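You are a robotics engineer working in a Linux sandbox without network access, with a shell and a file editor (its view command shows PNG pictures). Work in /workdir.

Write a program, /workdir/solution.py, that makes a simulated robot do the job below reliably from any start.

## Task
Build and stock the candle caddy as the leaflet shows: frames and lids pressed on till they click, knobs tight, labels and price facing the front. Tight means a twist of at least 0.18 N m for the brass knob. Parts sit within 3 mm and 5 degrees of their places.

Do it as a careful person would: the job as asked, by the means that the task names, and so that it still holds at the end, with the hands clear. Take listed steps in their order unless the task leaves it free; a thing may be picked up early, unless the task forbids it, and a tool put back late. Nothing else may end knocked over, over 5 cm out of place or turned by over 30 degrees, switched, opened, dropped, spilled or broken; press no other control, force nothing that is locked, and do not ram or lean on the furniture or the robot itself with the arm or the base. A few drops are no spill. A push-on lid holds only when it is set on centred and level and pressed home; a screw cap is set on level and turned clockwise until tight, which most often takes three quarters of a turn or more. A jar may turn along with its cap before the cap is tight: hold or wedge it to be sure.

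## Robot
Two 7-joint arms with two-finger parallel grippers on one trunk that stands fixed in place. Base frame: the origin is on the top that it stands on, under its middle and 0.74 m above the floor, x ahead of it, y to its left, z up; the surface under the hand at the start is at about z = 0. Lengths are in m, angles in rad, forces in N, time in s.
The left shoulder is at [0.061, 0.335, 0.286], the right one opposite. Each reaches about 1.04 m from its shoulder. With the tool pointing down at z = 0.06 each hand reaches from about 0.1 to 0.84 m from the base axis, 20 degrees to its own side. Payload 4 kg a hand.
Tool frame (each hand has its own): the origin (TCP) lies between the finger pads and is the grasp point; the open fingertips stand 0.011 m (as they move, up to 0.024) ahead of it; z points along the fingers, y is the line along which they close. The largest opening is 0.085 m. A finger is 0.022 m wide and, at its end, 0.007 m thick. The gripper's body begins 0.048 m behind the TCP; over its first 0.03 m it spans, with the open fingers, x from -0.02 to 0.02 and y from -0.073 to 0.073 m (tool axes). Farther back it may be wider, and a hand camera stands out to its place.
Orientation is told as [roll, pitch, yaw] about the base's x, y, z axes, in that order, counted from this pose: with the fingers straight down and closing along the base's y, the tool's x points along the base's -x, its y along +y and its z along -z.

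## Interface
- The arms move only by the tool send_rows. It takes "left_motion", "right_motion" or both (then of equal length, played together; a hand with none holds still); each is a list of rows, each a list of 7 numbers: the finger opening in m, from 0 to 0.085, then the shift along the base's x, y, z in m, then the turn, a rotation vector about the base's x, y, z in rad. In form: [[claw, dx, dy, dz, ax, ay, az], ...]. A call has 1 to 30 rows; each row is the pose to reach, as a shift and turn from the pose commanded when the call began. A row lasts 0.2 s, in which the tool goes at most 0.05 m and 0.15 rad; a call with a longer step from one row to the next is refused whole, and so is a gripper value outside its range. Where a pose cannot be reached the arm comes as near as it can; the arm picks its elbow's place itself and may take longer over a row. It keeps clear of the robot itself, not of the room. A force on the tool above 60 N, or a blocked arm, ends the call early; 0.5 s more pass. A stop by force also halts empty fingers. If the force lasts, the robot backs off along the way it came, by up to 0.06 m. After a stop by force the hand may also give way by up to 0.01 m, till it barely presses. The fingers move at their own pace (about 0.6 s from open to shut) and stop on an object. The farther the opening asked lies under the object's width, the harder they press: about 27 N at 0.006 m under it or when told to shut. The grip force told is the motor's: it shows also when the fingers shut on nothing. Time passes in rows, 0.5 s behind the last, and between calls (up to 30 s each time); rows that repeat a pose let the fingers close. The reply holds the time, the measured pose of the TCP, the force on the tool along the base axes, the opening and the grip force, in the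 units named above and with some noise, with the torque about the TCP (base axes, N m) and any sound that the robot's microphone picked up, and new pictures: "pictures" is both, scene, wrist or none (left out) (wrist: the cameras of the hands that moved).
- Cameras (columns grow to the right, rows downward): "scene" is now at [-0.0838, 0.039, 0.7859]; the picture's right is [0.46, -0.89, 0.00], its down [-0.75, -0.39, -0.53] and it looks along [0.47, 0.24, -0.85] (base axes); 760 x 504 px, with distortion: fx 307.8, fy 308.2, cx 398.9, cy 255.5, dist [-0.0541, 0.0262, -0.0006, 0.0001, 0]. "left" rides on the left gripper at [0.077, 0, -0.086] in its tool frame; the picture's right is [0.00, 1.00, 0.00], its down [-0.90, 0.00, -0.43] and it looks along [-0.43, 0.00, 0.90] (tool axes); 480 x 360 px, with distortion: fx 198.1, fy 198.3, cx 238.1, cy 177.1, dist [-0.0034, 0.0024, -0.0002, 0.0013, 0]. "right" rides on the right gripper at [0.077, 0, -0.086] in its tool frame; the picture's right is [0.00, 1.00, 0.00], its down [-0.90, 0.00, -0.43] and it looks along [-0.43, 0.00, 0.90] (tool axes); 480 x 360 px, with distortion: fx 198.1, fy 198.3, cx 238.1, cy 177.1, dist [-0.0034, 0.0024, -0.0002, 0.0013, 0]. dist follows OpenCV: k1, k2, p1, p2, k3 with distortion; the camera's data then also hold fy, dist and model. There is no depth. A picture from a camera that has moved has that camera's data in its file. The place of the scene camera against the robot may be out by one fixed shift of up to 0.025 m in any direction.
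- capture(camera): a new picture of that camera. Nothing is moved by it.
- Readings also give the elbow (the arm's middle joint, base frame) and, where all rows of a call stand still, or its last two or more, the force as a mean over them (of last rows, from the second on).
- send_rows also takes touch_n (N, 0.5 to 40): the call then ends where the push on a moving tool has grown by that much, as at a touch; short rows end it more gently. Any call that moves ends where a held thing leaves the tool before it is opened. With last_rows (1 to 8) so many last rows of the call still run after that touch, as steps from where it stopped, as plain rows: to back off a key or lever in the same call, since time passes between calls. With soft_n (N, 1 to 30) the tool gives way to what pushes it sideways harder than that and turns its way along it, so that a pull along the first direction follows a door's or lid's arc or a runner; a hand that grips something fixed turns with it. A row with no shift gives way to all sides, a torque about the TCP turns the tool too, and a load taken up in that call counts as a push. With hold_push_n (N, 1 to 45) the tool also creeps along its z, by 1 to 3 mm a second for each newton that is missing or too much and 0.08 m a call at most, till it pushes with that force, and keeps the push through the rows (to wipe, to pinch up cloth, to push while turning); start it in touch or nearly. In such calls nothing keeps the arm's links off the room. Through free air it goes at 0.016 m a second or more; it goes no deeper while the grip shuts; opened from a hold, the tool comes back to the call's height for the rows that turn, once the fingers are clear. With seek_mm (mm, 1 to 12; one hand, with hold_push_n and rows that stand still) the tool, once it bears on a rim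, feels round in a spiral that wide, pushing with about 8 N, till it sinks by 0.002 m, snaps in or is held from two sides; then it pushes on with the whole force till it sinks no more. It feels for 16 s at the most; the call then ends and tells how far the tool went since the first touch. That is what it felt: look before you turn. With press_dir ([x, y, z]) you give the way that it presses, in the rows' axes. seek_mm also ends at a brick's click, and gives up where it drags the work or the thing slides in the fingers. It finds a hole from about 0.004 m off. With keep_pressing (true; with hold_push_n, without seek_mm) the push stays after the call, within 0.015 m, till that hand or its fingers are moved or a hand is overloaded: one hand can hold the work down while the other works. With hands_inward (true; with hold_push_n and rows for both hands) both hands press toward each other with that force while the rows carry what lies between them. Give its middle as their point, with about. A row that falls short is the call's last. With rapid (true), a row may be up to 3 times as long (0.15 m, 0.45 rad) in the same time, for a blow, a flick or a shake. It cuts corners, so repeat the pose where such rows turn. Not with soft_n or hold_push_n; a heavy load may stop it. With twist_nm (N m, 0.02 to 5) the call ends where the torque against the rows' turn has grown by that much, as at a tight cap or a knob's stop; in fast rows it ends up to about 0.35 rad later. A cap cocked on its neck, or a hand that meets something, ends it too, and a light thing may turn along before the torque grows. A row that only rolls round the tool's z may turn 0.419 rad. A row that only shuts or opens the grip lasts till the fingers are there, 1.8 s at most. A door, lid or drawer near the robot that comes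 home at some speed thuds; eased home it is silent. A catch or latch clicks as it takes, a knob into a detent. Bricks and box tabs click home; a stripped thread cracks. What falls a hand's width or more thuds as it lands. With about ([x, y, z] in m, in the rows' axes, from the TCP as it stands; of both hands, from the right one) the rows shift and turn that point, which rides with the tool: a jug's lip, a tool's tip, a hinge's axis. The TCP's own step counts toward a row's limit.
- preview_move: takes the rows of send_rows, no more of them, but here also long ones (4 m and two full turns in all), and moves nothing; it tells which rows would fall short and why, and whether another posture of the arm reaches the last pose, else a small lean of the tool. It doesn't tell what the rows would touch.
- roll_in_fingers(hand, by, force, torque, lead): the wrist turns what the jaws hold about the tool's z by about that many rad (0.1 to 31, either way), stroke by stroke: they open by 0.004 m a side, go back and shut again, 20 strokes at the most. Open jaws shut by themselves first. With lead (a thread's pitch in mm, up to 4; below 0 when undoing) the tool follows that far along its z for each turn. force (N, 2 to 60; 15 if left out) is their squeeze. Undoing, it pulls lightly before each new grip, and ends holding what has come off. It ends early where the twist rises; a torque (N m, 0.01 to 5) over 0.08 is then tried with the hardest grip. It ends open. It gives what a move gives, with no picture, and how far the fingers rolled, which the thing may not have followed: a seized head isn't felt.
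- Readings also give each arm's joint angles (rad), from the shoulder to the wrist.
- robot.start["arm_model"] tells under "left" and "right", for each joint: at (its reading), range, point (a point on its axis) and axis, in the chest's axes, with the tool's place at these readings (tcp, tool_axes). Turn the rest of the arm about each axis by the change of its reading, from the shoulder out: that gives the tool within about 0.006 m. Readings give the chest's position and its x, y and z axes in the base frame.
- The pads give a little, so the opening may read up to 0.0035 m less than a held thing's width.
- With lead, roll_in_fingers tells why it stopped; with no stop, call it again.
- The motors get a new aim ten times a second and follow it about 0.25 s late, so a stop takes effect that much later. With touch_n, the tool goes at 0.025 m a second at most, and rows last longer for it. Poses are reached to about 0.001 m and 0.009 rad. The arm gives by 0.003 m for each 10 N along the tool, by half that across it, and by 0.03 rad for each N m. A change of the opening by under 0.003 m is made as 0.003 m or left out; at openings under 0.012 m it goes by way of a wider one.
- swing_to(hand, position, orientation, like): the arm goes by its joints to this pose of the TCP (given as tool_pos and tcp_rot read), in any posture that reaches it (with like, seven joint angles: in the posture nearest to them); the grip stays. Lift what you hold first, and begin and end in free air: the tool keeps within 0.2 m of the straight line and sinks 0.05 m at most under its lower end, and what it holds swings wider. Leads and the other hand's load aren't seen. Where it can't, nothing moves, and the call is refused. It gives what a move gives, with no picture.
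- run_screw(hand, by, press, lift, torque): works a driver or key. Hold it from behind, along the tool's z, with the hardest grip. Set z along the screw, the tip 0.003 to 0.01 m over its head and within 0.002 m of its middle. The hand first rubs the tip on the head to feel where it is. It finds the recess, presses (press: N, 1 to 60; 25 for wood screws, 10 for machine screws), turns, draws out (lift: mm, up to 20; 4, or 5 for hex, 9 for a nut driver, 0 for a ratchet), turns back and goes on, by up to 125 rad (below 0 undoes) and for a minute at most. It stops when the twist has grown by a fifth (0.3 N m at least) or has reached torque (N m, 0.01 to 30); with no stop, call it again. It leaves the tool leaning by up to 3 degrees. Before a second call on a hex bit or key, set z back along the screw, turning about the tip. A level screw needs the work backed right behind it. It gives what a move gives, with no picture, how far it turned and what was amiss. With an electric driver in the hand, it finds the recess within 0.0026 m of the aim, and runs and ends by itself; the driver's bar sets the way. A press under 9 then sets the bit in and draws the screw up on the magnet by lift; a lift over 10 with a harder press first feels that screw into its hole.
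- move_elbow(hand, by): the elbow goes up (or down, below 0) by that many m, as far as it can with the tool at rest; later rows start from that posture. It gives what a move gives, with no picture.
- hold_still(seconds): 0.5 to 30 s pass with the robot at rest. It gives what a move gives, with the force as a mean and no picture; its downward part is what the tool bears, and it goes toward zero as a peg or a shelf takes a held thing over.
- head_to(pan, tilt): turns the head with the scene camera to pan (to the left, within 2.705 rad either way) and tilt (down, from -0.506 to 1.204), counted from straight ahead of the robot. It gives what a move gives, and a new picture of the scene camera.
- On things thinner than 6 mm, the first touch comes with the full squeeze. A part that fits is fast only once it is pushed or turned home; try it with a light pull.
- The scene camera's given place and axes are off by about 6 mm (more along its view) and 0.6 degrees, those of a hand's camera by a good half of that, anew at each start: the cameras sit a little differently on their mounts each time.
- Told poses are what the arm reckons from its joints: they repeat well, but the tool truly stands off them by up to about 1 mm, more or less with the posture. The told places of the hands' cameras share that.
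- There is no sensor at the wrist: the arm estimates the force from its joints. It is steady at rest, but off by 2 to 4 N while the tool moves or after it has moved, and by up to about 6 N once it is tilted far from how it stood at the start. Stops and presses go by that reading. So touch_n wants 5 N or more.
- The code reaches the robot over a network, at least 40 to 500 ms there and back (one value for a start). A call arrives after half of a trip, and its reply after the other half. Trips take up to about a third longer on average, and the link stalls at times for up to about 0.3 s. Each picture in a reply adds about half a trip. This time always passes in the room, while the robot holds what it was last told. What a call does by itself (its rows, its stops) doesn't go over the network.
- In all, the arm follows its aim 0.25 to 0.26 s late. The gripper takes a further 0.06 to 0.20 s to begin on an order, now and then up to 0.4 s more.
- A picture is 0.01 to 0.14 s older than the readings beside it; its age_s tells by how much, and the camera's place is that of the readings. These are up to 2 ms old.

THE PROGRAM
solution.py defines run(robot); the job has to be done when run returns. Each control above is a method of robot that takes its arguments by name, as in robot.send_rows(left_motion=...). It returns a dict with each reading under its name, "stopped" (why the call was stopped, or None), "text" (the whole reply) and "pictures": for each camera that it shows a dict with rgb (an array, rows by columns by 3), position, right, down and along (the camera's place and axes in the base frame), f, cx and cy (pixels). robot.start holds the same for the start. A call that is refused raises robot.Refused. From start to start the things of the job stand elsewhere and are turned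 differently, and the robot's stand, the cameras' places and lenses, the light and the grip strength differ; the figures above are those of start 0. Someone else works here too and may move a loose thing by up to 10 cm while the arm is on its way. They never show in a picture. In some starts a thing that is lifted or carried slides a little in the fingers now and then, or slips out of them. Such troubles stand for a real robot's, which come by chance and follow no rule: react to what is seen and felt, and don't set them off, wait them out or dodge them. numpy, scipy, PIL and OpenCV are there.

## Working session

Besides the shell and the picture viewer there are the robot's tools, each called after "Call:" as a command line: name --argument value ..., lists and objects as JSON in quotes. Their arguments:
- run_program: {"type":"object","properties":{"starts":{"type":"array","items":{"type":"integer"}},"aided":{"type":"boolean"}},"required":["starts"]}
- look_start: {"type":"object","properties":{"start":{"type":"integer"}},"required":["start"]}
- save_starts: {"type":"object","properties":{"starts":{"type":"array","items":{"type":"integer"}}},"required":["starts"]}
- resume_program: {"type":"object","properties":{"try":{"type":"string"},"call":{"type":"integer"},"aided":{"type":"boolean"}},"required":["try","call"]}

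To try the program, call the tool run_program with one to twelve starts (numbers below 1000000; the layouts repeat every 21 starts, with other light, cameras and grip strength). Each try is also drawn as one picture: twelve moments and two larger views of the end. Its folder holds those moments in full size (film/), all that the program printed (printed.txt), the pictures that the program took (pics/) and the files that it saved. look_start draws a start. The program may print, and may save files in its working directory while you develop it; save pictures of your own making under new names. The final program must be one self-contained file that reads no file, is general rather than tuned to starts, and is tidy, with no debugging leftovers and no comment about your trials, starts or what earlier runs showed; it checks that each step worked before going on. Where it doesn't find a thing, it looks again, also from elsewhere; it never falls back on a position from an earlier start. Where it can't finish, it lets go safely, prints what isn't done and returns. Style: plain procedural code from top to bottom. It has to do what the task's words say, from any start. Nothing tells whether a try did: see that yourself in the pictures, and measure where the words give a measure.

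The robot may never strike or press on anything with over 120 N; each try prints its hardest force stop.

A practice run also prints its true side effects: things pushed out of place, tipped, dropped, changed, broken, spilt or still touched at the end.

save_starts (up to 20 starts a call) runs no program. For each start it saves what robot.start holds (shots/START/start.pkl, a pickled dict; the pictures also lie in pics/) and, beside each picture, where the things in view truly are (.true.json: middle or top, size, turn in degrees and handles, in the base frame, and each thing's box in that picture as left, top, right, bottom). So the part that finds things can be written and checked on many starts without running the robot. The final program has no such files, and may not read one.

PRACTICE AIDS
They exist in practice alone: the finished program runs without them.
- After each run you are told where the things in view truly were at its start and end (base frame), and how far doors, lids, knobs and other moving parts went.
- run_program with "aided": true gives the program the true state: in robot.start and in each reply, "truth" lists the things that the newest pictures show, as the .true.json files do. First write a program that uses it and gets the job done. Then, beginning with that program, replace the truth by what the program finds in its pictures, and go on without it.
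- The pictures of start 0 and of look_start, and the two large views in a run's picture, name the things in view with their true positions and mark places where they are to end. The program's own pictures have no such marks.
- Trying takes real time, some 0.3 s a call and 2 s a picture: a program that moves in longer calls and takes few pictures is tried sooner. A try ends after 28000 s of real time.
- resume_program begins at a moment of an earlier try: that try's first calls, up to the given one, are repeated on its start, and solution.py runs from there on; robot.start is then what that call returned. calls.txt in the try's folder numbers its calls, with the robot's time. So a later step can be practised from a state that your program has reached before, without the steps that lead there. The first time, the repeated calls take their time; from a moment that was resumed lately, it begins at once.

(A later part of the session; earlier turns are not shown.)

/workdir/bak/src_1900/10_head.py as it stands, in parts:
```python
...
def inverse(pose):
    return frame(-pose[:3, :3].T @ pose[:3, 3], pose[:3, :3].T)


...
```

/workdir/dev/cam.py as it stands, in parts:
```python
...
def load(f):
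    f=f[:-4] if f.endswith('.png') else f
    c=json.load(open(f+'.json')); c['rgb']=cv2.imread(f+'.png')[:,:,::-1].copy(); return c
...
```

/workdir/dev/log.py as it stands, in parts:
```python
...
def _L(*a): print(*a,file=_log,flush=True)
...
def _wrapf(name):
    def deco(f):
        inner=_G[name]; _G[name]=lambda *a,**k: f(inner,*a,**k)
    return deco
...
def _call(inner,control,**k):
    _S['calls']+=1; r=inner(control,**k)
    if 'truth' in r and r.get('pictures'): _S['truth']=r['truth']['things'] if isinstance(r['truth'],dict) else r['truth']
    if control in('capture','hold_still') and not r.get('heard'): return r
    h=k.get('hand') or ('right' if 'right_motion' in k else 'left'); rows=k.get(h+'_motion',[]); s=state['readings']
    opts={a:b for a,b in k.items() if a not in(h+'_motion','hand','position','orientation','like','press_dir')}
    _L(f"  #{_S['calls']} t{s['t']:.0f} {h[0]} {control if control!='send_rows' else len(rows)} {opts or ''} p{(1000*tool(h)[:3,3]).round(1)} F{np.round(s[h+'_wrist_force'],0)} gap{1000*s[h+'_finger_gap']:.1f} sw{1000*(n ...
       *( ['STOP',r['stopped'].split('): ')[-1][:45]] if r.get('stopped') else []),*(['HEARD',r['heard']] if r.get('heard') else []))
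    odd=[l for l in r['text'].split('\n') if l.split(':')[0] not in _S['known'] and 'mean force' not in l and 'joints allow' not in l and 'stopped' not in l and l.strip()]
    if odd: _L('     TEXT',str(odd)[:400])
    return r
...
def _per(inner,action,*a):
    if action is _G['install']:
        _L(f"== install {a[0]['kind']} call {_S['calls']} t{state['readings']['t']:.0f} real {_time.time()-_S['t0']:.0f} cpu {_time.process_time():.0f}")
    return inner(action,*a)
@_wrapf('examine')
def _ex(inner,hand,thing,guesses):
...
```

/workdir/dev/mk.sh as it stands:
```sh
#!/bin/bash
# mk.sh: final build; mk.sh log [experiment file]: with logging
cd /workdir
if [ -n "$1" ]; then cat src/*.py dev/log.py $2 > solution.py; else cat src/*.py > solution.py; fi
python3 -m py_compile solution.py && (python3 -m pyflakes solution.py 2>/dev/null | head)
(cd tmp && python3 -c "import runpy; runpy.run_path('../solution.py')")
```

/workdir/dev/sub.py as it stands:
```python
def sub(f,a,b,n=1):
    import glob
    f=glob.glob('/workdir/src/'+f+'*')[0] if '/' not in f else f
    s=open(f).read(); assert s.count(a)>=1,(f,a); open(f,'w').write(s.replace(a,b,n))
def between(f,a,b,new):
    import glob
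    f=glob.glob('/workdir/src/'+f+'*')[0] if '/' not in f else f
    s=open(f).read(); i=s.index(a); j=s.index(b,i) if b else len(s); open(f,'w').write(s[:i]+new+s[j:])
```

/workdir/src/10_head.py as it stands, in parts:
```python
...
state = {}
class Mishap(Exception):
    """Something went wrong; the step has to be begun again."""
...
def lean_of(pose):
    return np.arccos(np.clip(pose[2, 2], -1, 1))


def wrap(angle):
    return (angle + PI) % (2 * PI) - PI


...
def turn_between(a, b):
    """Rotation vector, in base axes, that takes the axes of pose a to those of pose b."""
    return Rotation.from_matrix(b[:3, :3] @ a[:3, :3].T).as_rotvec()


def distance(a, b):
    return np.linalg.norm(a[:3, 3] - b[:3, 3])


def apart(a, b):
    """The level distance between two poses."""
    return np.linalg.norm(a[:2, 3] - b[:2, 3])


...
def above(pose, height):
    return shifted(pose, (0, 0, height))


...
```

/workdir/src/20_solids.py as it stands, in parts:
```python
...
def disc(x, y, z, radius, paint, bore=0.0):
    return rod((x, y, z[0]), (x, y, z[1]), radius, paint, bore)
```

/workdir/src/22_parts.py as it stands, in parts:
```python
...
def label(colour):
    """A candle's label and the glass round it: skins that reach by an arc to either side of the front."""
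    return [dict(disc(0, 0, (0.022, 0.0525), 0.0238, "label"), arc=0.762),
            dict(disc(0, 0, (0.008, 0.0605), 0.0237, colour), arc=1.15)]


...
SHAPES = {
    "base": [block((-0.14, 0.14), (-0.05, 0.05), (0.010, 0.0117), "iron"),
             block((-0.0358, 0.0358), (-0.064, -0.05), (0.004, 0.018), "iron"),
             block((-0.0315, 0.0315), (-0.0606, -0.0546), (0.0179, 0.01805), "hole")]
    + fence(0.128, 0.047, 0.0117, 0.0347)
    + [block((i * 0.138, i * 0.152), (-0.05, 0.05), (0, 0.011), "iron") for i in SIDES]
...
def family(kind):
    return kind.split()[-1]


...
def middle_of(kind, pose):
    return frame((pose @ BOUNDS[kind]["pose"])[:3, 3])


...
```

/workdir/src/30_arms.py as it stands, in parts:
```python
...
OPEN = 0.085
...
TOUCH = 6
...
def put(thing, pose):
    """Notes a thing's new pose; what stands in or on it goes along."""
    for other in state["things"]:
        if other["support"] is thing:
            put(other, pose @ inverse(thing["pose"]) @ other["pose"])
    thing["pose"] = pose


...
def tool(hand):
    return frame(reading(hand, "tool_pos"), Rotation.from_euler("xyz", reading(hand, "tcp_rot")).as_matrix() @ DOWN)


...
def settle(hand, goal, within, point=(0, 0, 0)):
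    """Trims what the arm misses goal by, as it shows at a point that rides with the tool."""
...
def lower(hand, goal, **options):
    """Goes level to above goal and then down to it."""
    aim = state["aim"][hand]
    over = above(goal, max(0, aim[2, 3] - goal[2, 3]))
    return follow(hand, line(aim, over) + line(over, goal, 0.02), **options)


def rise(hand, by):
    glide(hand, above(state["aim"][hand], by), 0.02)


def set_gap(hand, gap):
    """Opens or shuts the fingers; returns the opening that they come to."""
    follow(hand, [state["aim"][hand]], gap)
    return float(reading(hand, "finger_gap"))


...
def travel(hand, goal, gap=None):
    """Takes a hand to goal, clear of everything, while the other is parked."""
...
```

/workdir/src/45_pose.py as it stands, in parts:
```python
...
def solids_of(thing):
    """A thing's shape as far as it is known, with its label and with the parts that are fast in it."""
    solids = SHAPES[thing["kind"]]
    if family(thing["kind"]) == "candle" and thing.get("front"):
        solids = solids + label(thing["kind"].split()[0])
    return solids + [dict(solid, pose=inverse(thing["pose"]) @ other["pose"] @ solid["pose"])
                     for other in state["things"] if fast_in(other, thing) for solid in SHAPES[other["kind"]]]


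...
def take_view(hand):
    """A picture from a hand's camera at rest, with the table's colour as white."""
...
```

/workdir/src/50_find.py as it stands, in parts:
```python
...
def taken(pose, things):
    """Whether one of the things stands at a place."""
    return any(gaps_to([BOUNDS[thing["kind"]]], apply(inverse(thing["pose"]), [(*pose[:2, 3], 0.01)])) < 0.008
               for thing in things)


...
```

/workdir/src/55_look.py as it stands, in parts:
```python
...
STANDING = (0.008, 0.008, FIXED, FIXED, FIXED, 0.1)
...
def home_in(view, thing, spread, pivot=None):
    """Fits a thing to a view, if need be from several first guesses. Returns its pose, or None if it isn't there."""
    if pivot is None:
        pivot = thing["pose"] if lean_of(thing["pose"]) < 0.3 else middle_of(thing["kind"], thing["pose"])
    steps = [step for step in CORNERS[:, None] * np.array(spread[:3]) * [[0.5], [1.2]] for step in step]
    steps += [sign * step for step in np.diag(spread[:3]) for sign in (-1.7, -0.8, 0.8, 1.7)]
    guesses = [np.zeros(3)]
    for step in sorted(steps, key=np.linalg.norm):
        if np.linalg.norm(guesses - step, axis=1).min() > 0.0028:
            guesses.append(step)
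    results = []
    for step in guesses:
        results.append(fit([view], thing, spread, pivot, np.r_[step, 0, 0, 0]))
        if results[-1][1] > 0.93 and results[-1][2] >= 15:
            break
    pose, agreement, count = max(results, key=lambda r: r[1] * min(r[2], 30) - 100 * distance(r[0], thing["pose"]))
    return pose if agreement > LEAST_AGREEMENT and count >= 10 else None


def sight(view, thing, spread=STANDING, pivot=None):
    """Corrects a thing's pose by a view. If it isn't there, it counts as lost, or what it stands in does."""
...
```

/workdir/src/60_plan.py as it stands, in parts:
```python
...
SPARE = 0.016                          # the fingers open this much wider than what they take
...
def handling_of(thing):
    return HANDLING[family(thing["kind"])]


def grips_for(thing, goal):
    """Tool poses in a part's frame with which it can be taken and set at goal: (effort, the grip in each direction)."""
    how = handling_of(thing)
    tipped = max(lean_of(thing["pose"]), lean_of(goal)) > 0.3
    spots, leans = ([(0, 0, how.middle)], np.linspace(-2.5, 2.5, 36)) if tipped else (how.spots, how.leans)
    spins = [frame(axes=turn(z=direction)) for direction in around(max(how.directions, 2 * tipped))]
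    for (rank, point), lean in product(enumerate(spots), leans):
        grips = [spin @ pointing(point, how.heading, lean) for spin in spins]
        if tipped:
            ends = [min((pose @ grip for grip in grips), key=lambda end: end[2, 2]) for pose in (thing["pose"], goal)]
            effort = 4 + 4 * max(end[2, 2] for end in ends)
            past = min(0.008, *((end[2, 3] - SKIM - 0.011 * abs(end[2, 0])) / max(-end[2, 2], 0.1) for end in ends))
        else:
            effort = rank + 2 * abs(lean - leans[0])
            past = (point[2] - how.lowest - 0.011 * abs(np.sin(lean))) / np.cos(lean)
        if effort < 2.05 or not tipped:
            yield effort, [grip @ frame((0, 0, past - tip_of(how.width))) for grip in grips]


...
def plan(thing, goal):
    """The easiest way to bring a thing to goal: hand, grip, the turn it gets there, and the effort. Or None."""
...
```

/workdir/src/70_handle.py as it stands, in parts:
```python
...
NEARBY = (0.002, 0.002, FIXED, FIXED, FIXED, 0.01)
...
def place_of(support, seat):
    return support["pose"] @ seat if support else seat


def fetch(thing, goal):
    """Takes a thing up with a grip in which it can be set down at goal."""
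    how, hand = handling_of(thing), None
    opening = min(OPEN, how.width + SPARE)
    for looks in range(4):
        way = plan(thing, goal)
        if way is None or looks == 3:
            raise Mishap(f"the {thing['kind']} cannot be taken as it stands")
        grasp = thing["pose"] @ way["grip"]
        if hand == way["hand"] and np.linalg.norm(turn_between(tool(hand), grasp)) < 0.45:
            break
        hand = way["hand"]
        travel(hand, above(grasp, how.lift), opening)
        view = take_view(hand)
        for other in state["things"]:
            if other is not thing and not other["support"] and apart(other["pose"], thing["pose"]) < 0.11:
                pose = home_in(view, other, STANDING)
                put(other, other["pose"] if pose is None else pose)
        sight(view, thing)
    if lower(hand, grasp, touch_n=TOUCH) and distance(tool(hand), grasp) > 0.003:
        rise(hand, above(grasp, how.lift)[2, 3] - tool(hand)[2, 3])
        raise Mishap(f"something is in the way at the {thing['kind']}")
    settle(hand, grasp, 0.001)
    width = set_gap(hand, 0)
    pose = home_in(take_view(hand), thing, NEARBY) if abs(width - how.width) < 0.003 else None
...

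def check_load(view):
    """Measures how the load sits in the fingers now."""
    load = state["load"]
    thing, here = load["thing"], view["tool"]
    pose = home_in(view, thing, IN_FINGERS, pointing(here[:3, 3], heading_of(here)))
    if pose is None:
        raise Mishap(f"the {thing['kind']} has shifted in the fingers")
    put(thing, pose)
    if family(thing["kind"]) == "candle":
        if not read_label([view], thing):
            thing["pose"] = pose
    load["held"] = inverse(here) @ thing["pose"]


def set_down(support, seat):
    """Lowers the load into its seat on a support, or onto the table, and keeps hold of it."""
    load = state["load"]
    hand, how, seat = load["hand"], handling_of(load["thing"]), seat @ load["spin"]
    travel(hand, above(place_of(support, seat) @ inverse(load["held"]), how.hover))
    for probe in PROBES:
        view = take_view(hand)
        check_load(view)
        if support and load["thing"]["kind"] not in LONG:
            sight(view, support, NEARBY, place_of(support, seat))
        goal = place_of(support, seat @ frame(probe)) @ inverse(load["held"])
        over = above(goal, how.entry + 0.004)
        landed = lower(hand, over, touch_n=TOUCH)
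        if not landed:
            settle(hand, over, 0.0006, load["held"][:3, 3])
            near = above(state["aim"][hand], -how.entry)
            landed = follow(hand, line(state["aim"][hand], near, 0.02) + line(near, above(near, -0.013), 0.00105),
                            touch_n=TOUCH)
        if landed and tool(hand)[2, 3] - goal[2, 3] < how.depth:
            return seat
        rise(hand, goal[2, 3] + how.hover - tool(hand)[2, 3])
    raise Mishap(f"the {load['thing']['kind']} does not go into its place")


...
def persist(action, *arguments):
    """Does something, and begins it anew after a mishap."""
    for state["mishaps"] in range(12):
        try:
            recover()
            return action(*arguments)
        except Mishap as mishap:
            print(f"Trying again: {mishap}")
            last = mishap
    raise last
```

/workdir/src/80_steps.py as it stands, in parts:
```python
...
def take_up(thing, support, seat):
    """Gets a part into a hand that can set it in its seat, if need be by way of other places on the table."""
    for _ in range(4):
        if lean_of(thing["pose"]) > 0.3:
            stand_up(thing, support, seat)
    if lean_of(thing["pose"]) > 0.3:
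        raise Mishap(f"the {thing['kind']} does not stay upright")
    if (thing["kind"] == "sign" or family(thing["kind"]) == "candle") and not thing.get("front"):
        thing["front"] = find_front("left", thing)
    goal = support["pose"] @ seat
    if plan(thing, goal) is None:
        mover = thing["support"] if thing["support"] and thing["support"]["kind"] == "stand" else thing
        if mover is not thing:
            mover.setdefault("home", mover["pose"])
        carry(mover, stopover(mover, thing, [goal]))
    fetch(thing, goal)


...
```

```bash
cd /workdir; cp -r src bak/src_2030; cat > tmp/e1.py <<'EOF'
exec(open('/workdir/dev/sub.py').read())
between('70','def fetch(','def check_load(','''def approach(thing, goal):
    """Brings a hand over a thing, as far as need be for the thing to be seen. Returns the way it is to be taken."""
    how, hand = handling_of(thing), None
    for _ in range(4):
        way = plan(thing, goal)
        if way is None:
            break
        grasp = thing["pose"] @ way["grip"]
        if hand == way["hand"] and np.linalg.norm(turn_between(tool(hand), grasp)) < 0.45:
            return way
        hand = way["hand"]
        travel(hand, above(grasp, how.lift), min(OPEN, how.width + SPARE))
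        if is_tipped(thing["pose"], goal):
            return way
        view = take_view(hand)
        for other in state["things"]:
            if other is not thing and not other["support"] and apart(other["pose"], thing["pose"]) < 0.11:
                pose = home_in(view, other, STANDING)
                put(other, other["pose"] if pose is None else pose)
        sight(view, thing)
    raise Mishap(f"the {thing['kind']} cannot be taken as it stands")


def fetch(thing, goal):
    """Takes a thing up with a grip in which it can be set down at goal."""
    how, way, tipped = handling_of(thing), approach(thing, goal), is_tipped(thing["pose"], goal)
    hand, grasp, pose = way["hand"], thing["pose"] @ way["grip"], None
    if not lower(hand, grasp, touch_n=TOUCH) or distance(tool(hand), grasp) < 0.003:
        settle(hand, grasp, 0.001)
        width = set_gap(hand, 0)
        if abs(width - how.width) < 0.003:
            pose = tool(hand) @ inverse(way["grip"]) if tipped else home_in(take_view(hand), thing, NEARBY)
    if pose is None:
        thing["lost"] = tipped
        set_gap(hand, min(OPEN, how.width + SPARE))
        rise(hand, above(grasp, how.lift)[2, 3] - tool(hand)[2, 3])
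        raise Mishap(f"the fingers have missed the {thing['kind']}")
    state["load"] = {"thing": thing, "hand": hand, "held": inverse(tool(hand)) @ pose, "width": width, "tries": 0,
                     "spin": way["spin"], "grip": inverse(pose) @ tool(hand), "tipped": tipped,
                     "from": (thing["support"], inverse(place_of(thing["support"], np.eye(4))) @ pose)}
    thing["support"] = None
    rise(hand, how.lift)


''')
sub('70','''        view = take_view(hand)
        check_load(view)
        if support and''','''        view = take_view(hand)
        if not load["tipped"]:
            check_load(view)
        if support and''')
sub('70','''        if landed and tool(hand)[2, 3] - goal[2, 3] < how.depth:''','''        if landed and tool(hand)[2, 3] - goal[2, 3] < (how.depth if support else 0.01):''')
sub('70','''        except Mishap as mishap:
            print(f"Trying again''','''        except (Mishap, ValueError) as mishap:
            print(f"Trying again''')
sub('60','''    tipped = max(lean_of(thing["pose"]), lean_of(goal)) > 0.3
''','''    tipped = is_tipped(thing["pose"], goal)
''')
sub('10','''def wrap(angle):''','''def is_tipped(*poses):
    return max(lean_of(pose) for pose in poses) > 0.3


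def wrap(angle):''')
sub('55','thing["pose"] if lean_of(thing["pose"]) < 0.3 else middle_of(thing["kind"], thing["pose"])','middle_of(thing["kind"], thing["pose"]) if is_tipped(thing["pose"]) else thing["pose"]')
sub('80','lean_of(thing["pose"]) > 0.3','is_tipped(thing["pose"])',5)
sub('40','''    solids = SHAPES[thing["kind"]]
    if family(thing["kind"]) == "candle" and thing.get("front"):
        solids = solids + label(thing["kind"].split()[0])
''','''    solids, colour = SHAPES[thing["kind"]], thing["kind"].split()[0]
    if family(thing["kind"]) == "candle" and is_tipped(thing["pose"]):
        solids = solids[:2] + [disc(0, 0, (0, 0.0476), 0.0235, colour)]
    elif family(thing["kind"]) == "candle" and thing.get("front"):
        solids = solids + label(colour)
''')
sub('90','''    except Mishap as mishap:
        print(f"Stopped''','''    except Exception as mishap:
        print(f"Stopped''')
sub('/workdir/dev/log.py','''    return inner(action,*a)
''','''    def act(*b):
        try: return action(*b)
        except Mishap: raise
        except Exception: _L('!!! CRASH',_tb.format_exc()[-1500:]); raise
    return inner(act,*a)
@_wrapf('recover')
def _rec(inner):
    try: return inner()
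    except Mishap: raise
    except Exception: _L('!!! CRASH',_tb.format_exc()[-1500:]); raise
''')
EOF
python3 tmp/e1.py; dev/mk.sh log; grep -n "fingers rolled\|fingers_rolled" -r runs/025*/log.txt | head -3; cat dev/lg.sh; cat dev/res.sh
```

```text
runs/025_start2/log.txt:551:     TEXT ['fingers rolled: 3.002', 'strokes: 2']
runs/025_start2/log.txt:576:     TEXT ['fingers rolled: 3.002', 'strokes: 3']
runs/025_start4/log.txt:557:     TEXT ['fingers rolled: 3.002', 'strokes: 2']
#!/bin/bash
# lg.sh run start [from to]
f=/workdir/runs/$(printf %03d $((10#$1)))_start$2/log.txt
if [ -n "$3" ]; then awk -v a=$3 -v b=$4 '/^  #/{n=substr($1,2)+0} n>=a&&n<=b' $f; else cat $f; fi | sed -E 's/\[ +/[/g; s/ +\]/]/g; s/([0-9])\.([] ])/\1\2/g; s/  +/ /g' | cut -c1-${W:-190}
#!/bin/bash
# res.sh run start call [upto]: build for resume_program
cd /workdir
python3 - "$@" <<'P'
import sys,base64
r,s,c=sys.argv[1:4]; up=sys.argv[4] if len(sys.argv)>4 else 'None'
b=base64.b64encode(open(f'runs/{int(r):03d}_start{s}/states/{c}.pkl','rb').read())
t=open('dev/resume.py').read().replace("_pickle.load(open(RESUME,'rb'))","_pickle.loads(__import__('base64').b64decode(_BLOB))")
open('tmp/_res.py','w').write(f"\nRESUME='x/{c}.pkl'; UPTO={up}\n_BLOB={b!r}\n"+t)
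P
dev/mk.sh log tmp/_res.pyTraceback (most recent call last):
  File "/workdir/tmp/e1.py", line 67, in <module>
    sub('40','''    solids = SHAPES[thing["kind"]]
    ~~~^^^^^^^^^^^^^^^^^^^^^^^^^^^^^^^^^^^^^^^^^^^
        if family(thing["kind"]) == "candle" and thing.get("front"):
        ^^^^^^^^^^^^^^^^^^^^^^^^^^^^^^^^^^^^^^^^^^^^^^^^^^^^^^^^^^^^
    ...<5 lines>...
            solids = solids + label(colour)
            ^^^^^^^^^^^^^^^^^^^^^^^^^^^^^^^
    ''')
    ^^^^
  File "<string>", line 4, in sub
AssertionError: ('/workdir/src/40_fit.py', '    solids = SHAPES[thing["kind"]]\n    if family(thing["kind"]) == "candle" and thing.get("front"):\n        solids = solids + label(thing["kind"].split()[0])\n')
```

```bash
cd /workdir; rm -r src; cp -r bak/src_2030 src; sed -i "s/^sub('40',/sub('45',/" tmp/e1.py; python3 tmp/e1.py; dev/mk.sh log; grep -n "twist" runs/025_start2/log.txt | head -5 | cut -c1-260; sed -n 545,578p runs/025_start2/log.txt | cut -c1-220
```

```text
    fit@406 knob HELD q0.79 n22 x5 moved [ 0.8 -1.  -1.2] [10. 13. -0.] at [362.8  64.6 291. ] ERR 0.8 0.6 1.0 yaw 0.0 tilt 1
    fit@406 frame q1.00 n13 x5 moved [-0.3  1.3 -0. ] [-0.  0. -0.] at [362.7  65.7  12. ] ERR 1.7 0.7 -0.0 yaw 0.2 tilt 0
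  #407 t702 l 3 {'touch_n': 6} p[362.   66.9 293.9] F[0. 0. 0.] gap25.7 sw-22 q7 -0.74
  #408 t703 l 1  p[362.4  65.6 293.7] F[ 0.  1. -0.] gap25.7 sw-22 q7 -0.74
  #409 t704 l 1 {'touch_n': 6} p[361.3  65.9 284.1] F[-1.  1.  1.] gap25.7 sw-23 q7 -0.75 STOP the force on the tool changed by as much as w HEARD pop
  #410 t713 l roll_in_fingers {'by': 3, 'force': 20, 'lead': 1.0, 'torque': 0.25} p[361.5  64.9 283.9] F[ 1.  0. -0.] gap38.0 sw-80 q7 2.06 HEARD snap
     TEXT ['fingers rolled: 3.002', 'strokes: 2']
 - let_go
  #411 t715 l 1  p[361.5  64.9 283.8] F[ 1.  0. -0.] gap41.3 sw-80 q7 2.06
  #412 t716 l 4  p[361.2  64.9 354.3] F[0. 0. 1.] gap41.3 sw-71 q7 2.10
== install knob call 412 t716 real 883 cpu 88
    plan knob [0.588 0.566] left e0.02 head -90 lean 0.0 0.3s
 - fetch
    plan knob [0.588 0.566] left e0.02 head -90 lean 0.0 0.1s
  #413 t721 l 21  p[588.1 565.5 244.5] F[-0.  0.  0.] gap41.3 sw-44 q7 1.87
  #414 t722 l 4  p[588.2 565.6  98.3] F[0. 1. 1.] gap41.3 sw-50 q7 1.82
    fit@416 stand q1.00 n32 x1 moved [ 0.7 -0.3 -0. ] [ 0. -0.  5.] at [543.2 654.    0. ] 
    fit@416 knob q0.96 n46 x1 moved [0.1 0.7 0. ] [-0.  0.  0.] at [588.2 566.4   0. ] ERR 0.2 -0.6 0.0 yaw 0.0 tilt 0
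    plan knob [0.588 0.566] left e0.03 head -90 lean 0.0 0.1s
  #417 t727 l 5 {'touch_n': 6} p[588.2 566.6  27.9] F[0. 0. 1.] gap41.3 sw-51 q7 1.81
  #418 t728 l 1  p[588.  566.6  27.8] F[1. 1. 1.] gap41.3 sw-51 q7 1.81
  #419 t729 l 1  p[588.  566.6  27.6] F[1. 1. 1.] gap25.7 sw-51 q7 1.81
    fit@421 knob q0.91 n30 x5 moved [0.6 0.8 0. ] [-0. -0. -0.] at [588.8 567.1   0. ] ERR -0.2 0.1 0.0 yaw 0.0 tilt 0
  #422 t732 l 4  p[587.7 566.3  97.6] F[ 1.  0. -1.] gap25.7 sw-51 q7 1.83
 - set_down
  #423 t736 l 15  p[363.7 354.7 318.5] F[ 1.  0. -0.] gap25.7 sw-8 q7 2.05
    fit@425 knob HELD q0.90 n28 x5 moved [ 0.4  0.4 -1.1] [-2.  8. -0.] at [364.5 354.9 291.9] ERR -0.5 -0.1 0.9 yaw 0.0 tilt 0
    fit@425 frame q0.90 n44 x5 moved [-0.2  0.7  0. ] [ 0.  0. -7.] at [365.6 355.6  12. ] ERR 0.6 0.6 -0.0 yaw -0.2 tilt 0
  #426 t739 l 3 {'touch_n': 6} p[364.9 355.5 293.2] F[ 1.  1. -0.] gap25.7 sw-11 q7 2.04
  #427 t740 l 1 {'touch_n': 6} p[364.7 355.3 283.3] F[-0. -1. -0.] gap25.7 sw-13 q7 2.04 STOP the force on the tool changed by as much as w HEARD pop
  #428 t764 l roll_in_fingers {'by': 3, 'force': 20, 'lead': 1.0, 'torque': 0.25} p[364.6 355.1 282.9] F[ 0. -0.  0.] gap38.0 sw-10 q7 1.91 HEARD snap
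     TEXT ['fingers rolled: 3.002', 'strokes: 3']
 - let_go
  #429 t765 l 1  p[364.6 355.1 282.8] F[ 0. -0.  0.] gap41.9 sw-10 q7 1.91
```

```bash
cd /workdir; python3 - <<'EOF'
exec(open('/workdir/dev/sub.py').read())
sub('/workdir/dev/log.py',"""    if control in('capture','hold_still') and""","""    if control=='roll_in_fingers' and 'fingers rolled' not in r:
        _L('!!! KEYS',list(r)); r['fingers rolled']=float(r['text'].split('fingers rolled:')[1].split()[0])
    if control in('capture','hold_still') and""")
EOF
dev/mk.sh log; nproc
```

```text
2
```

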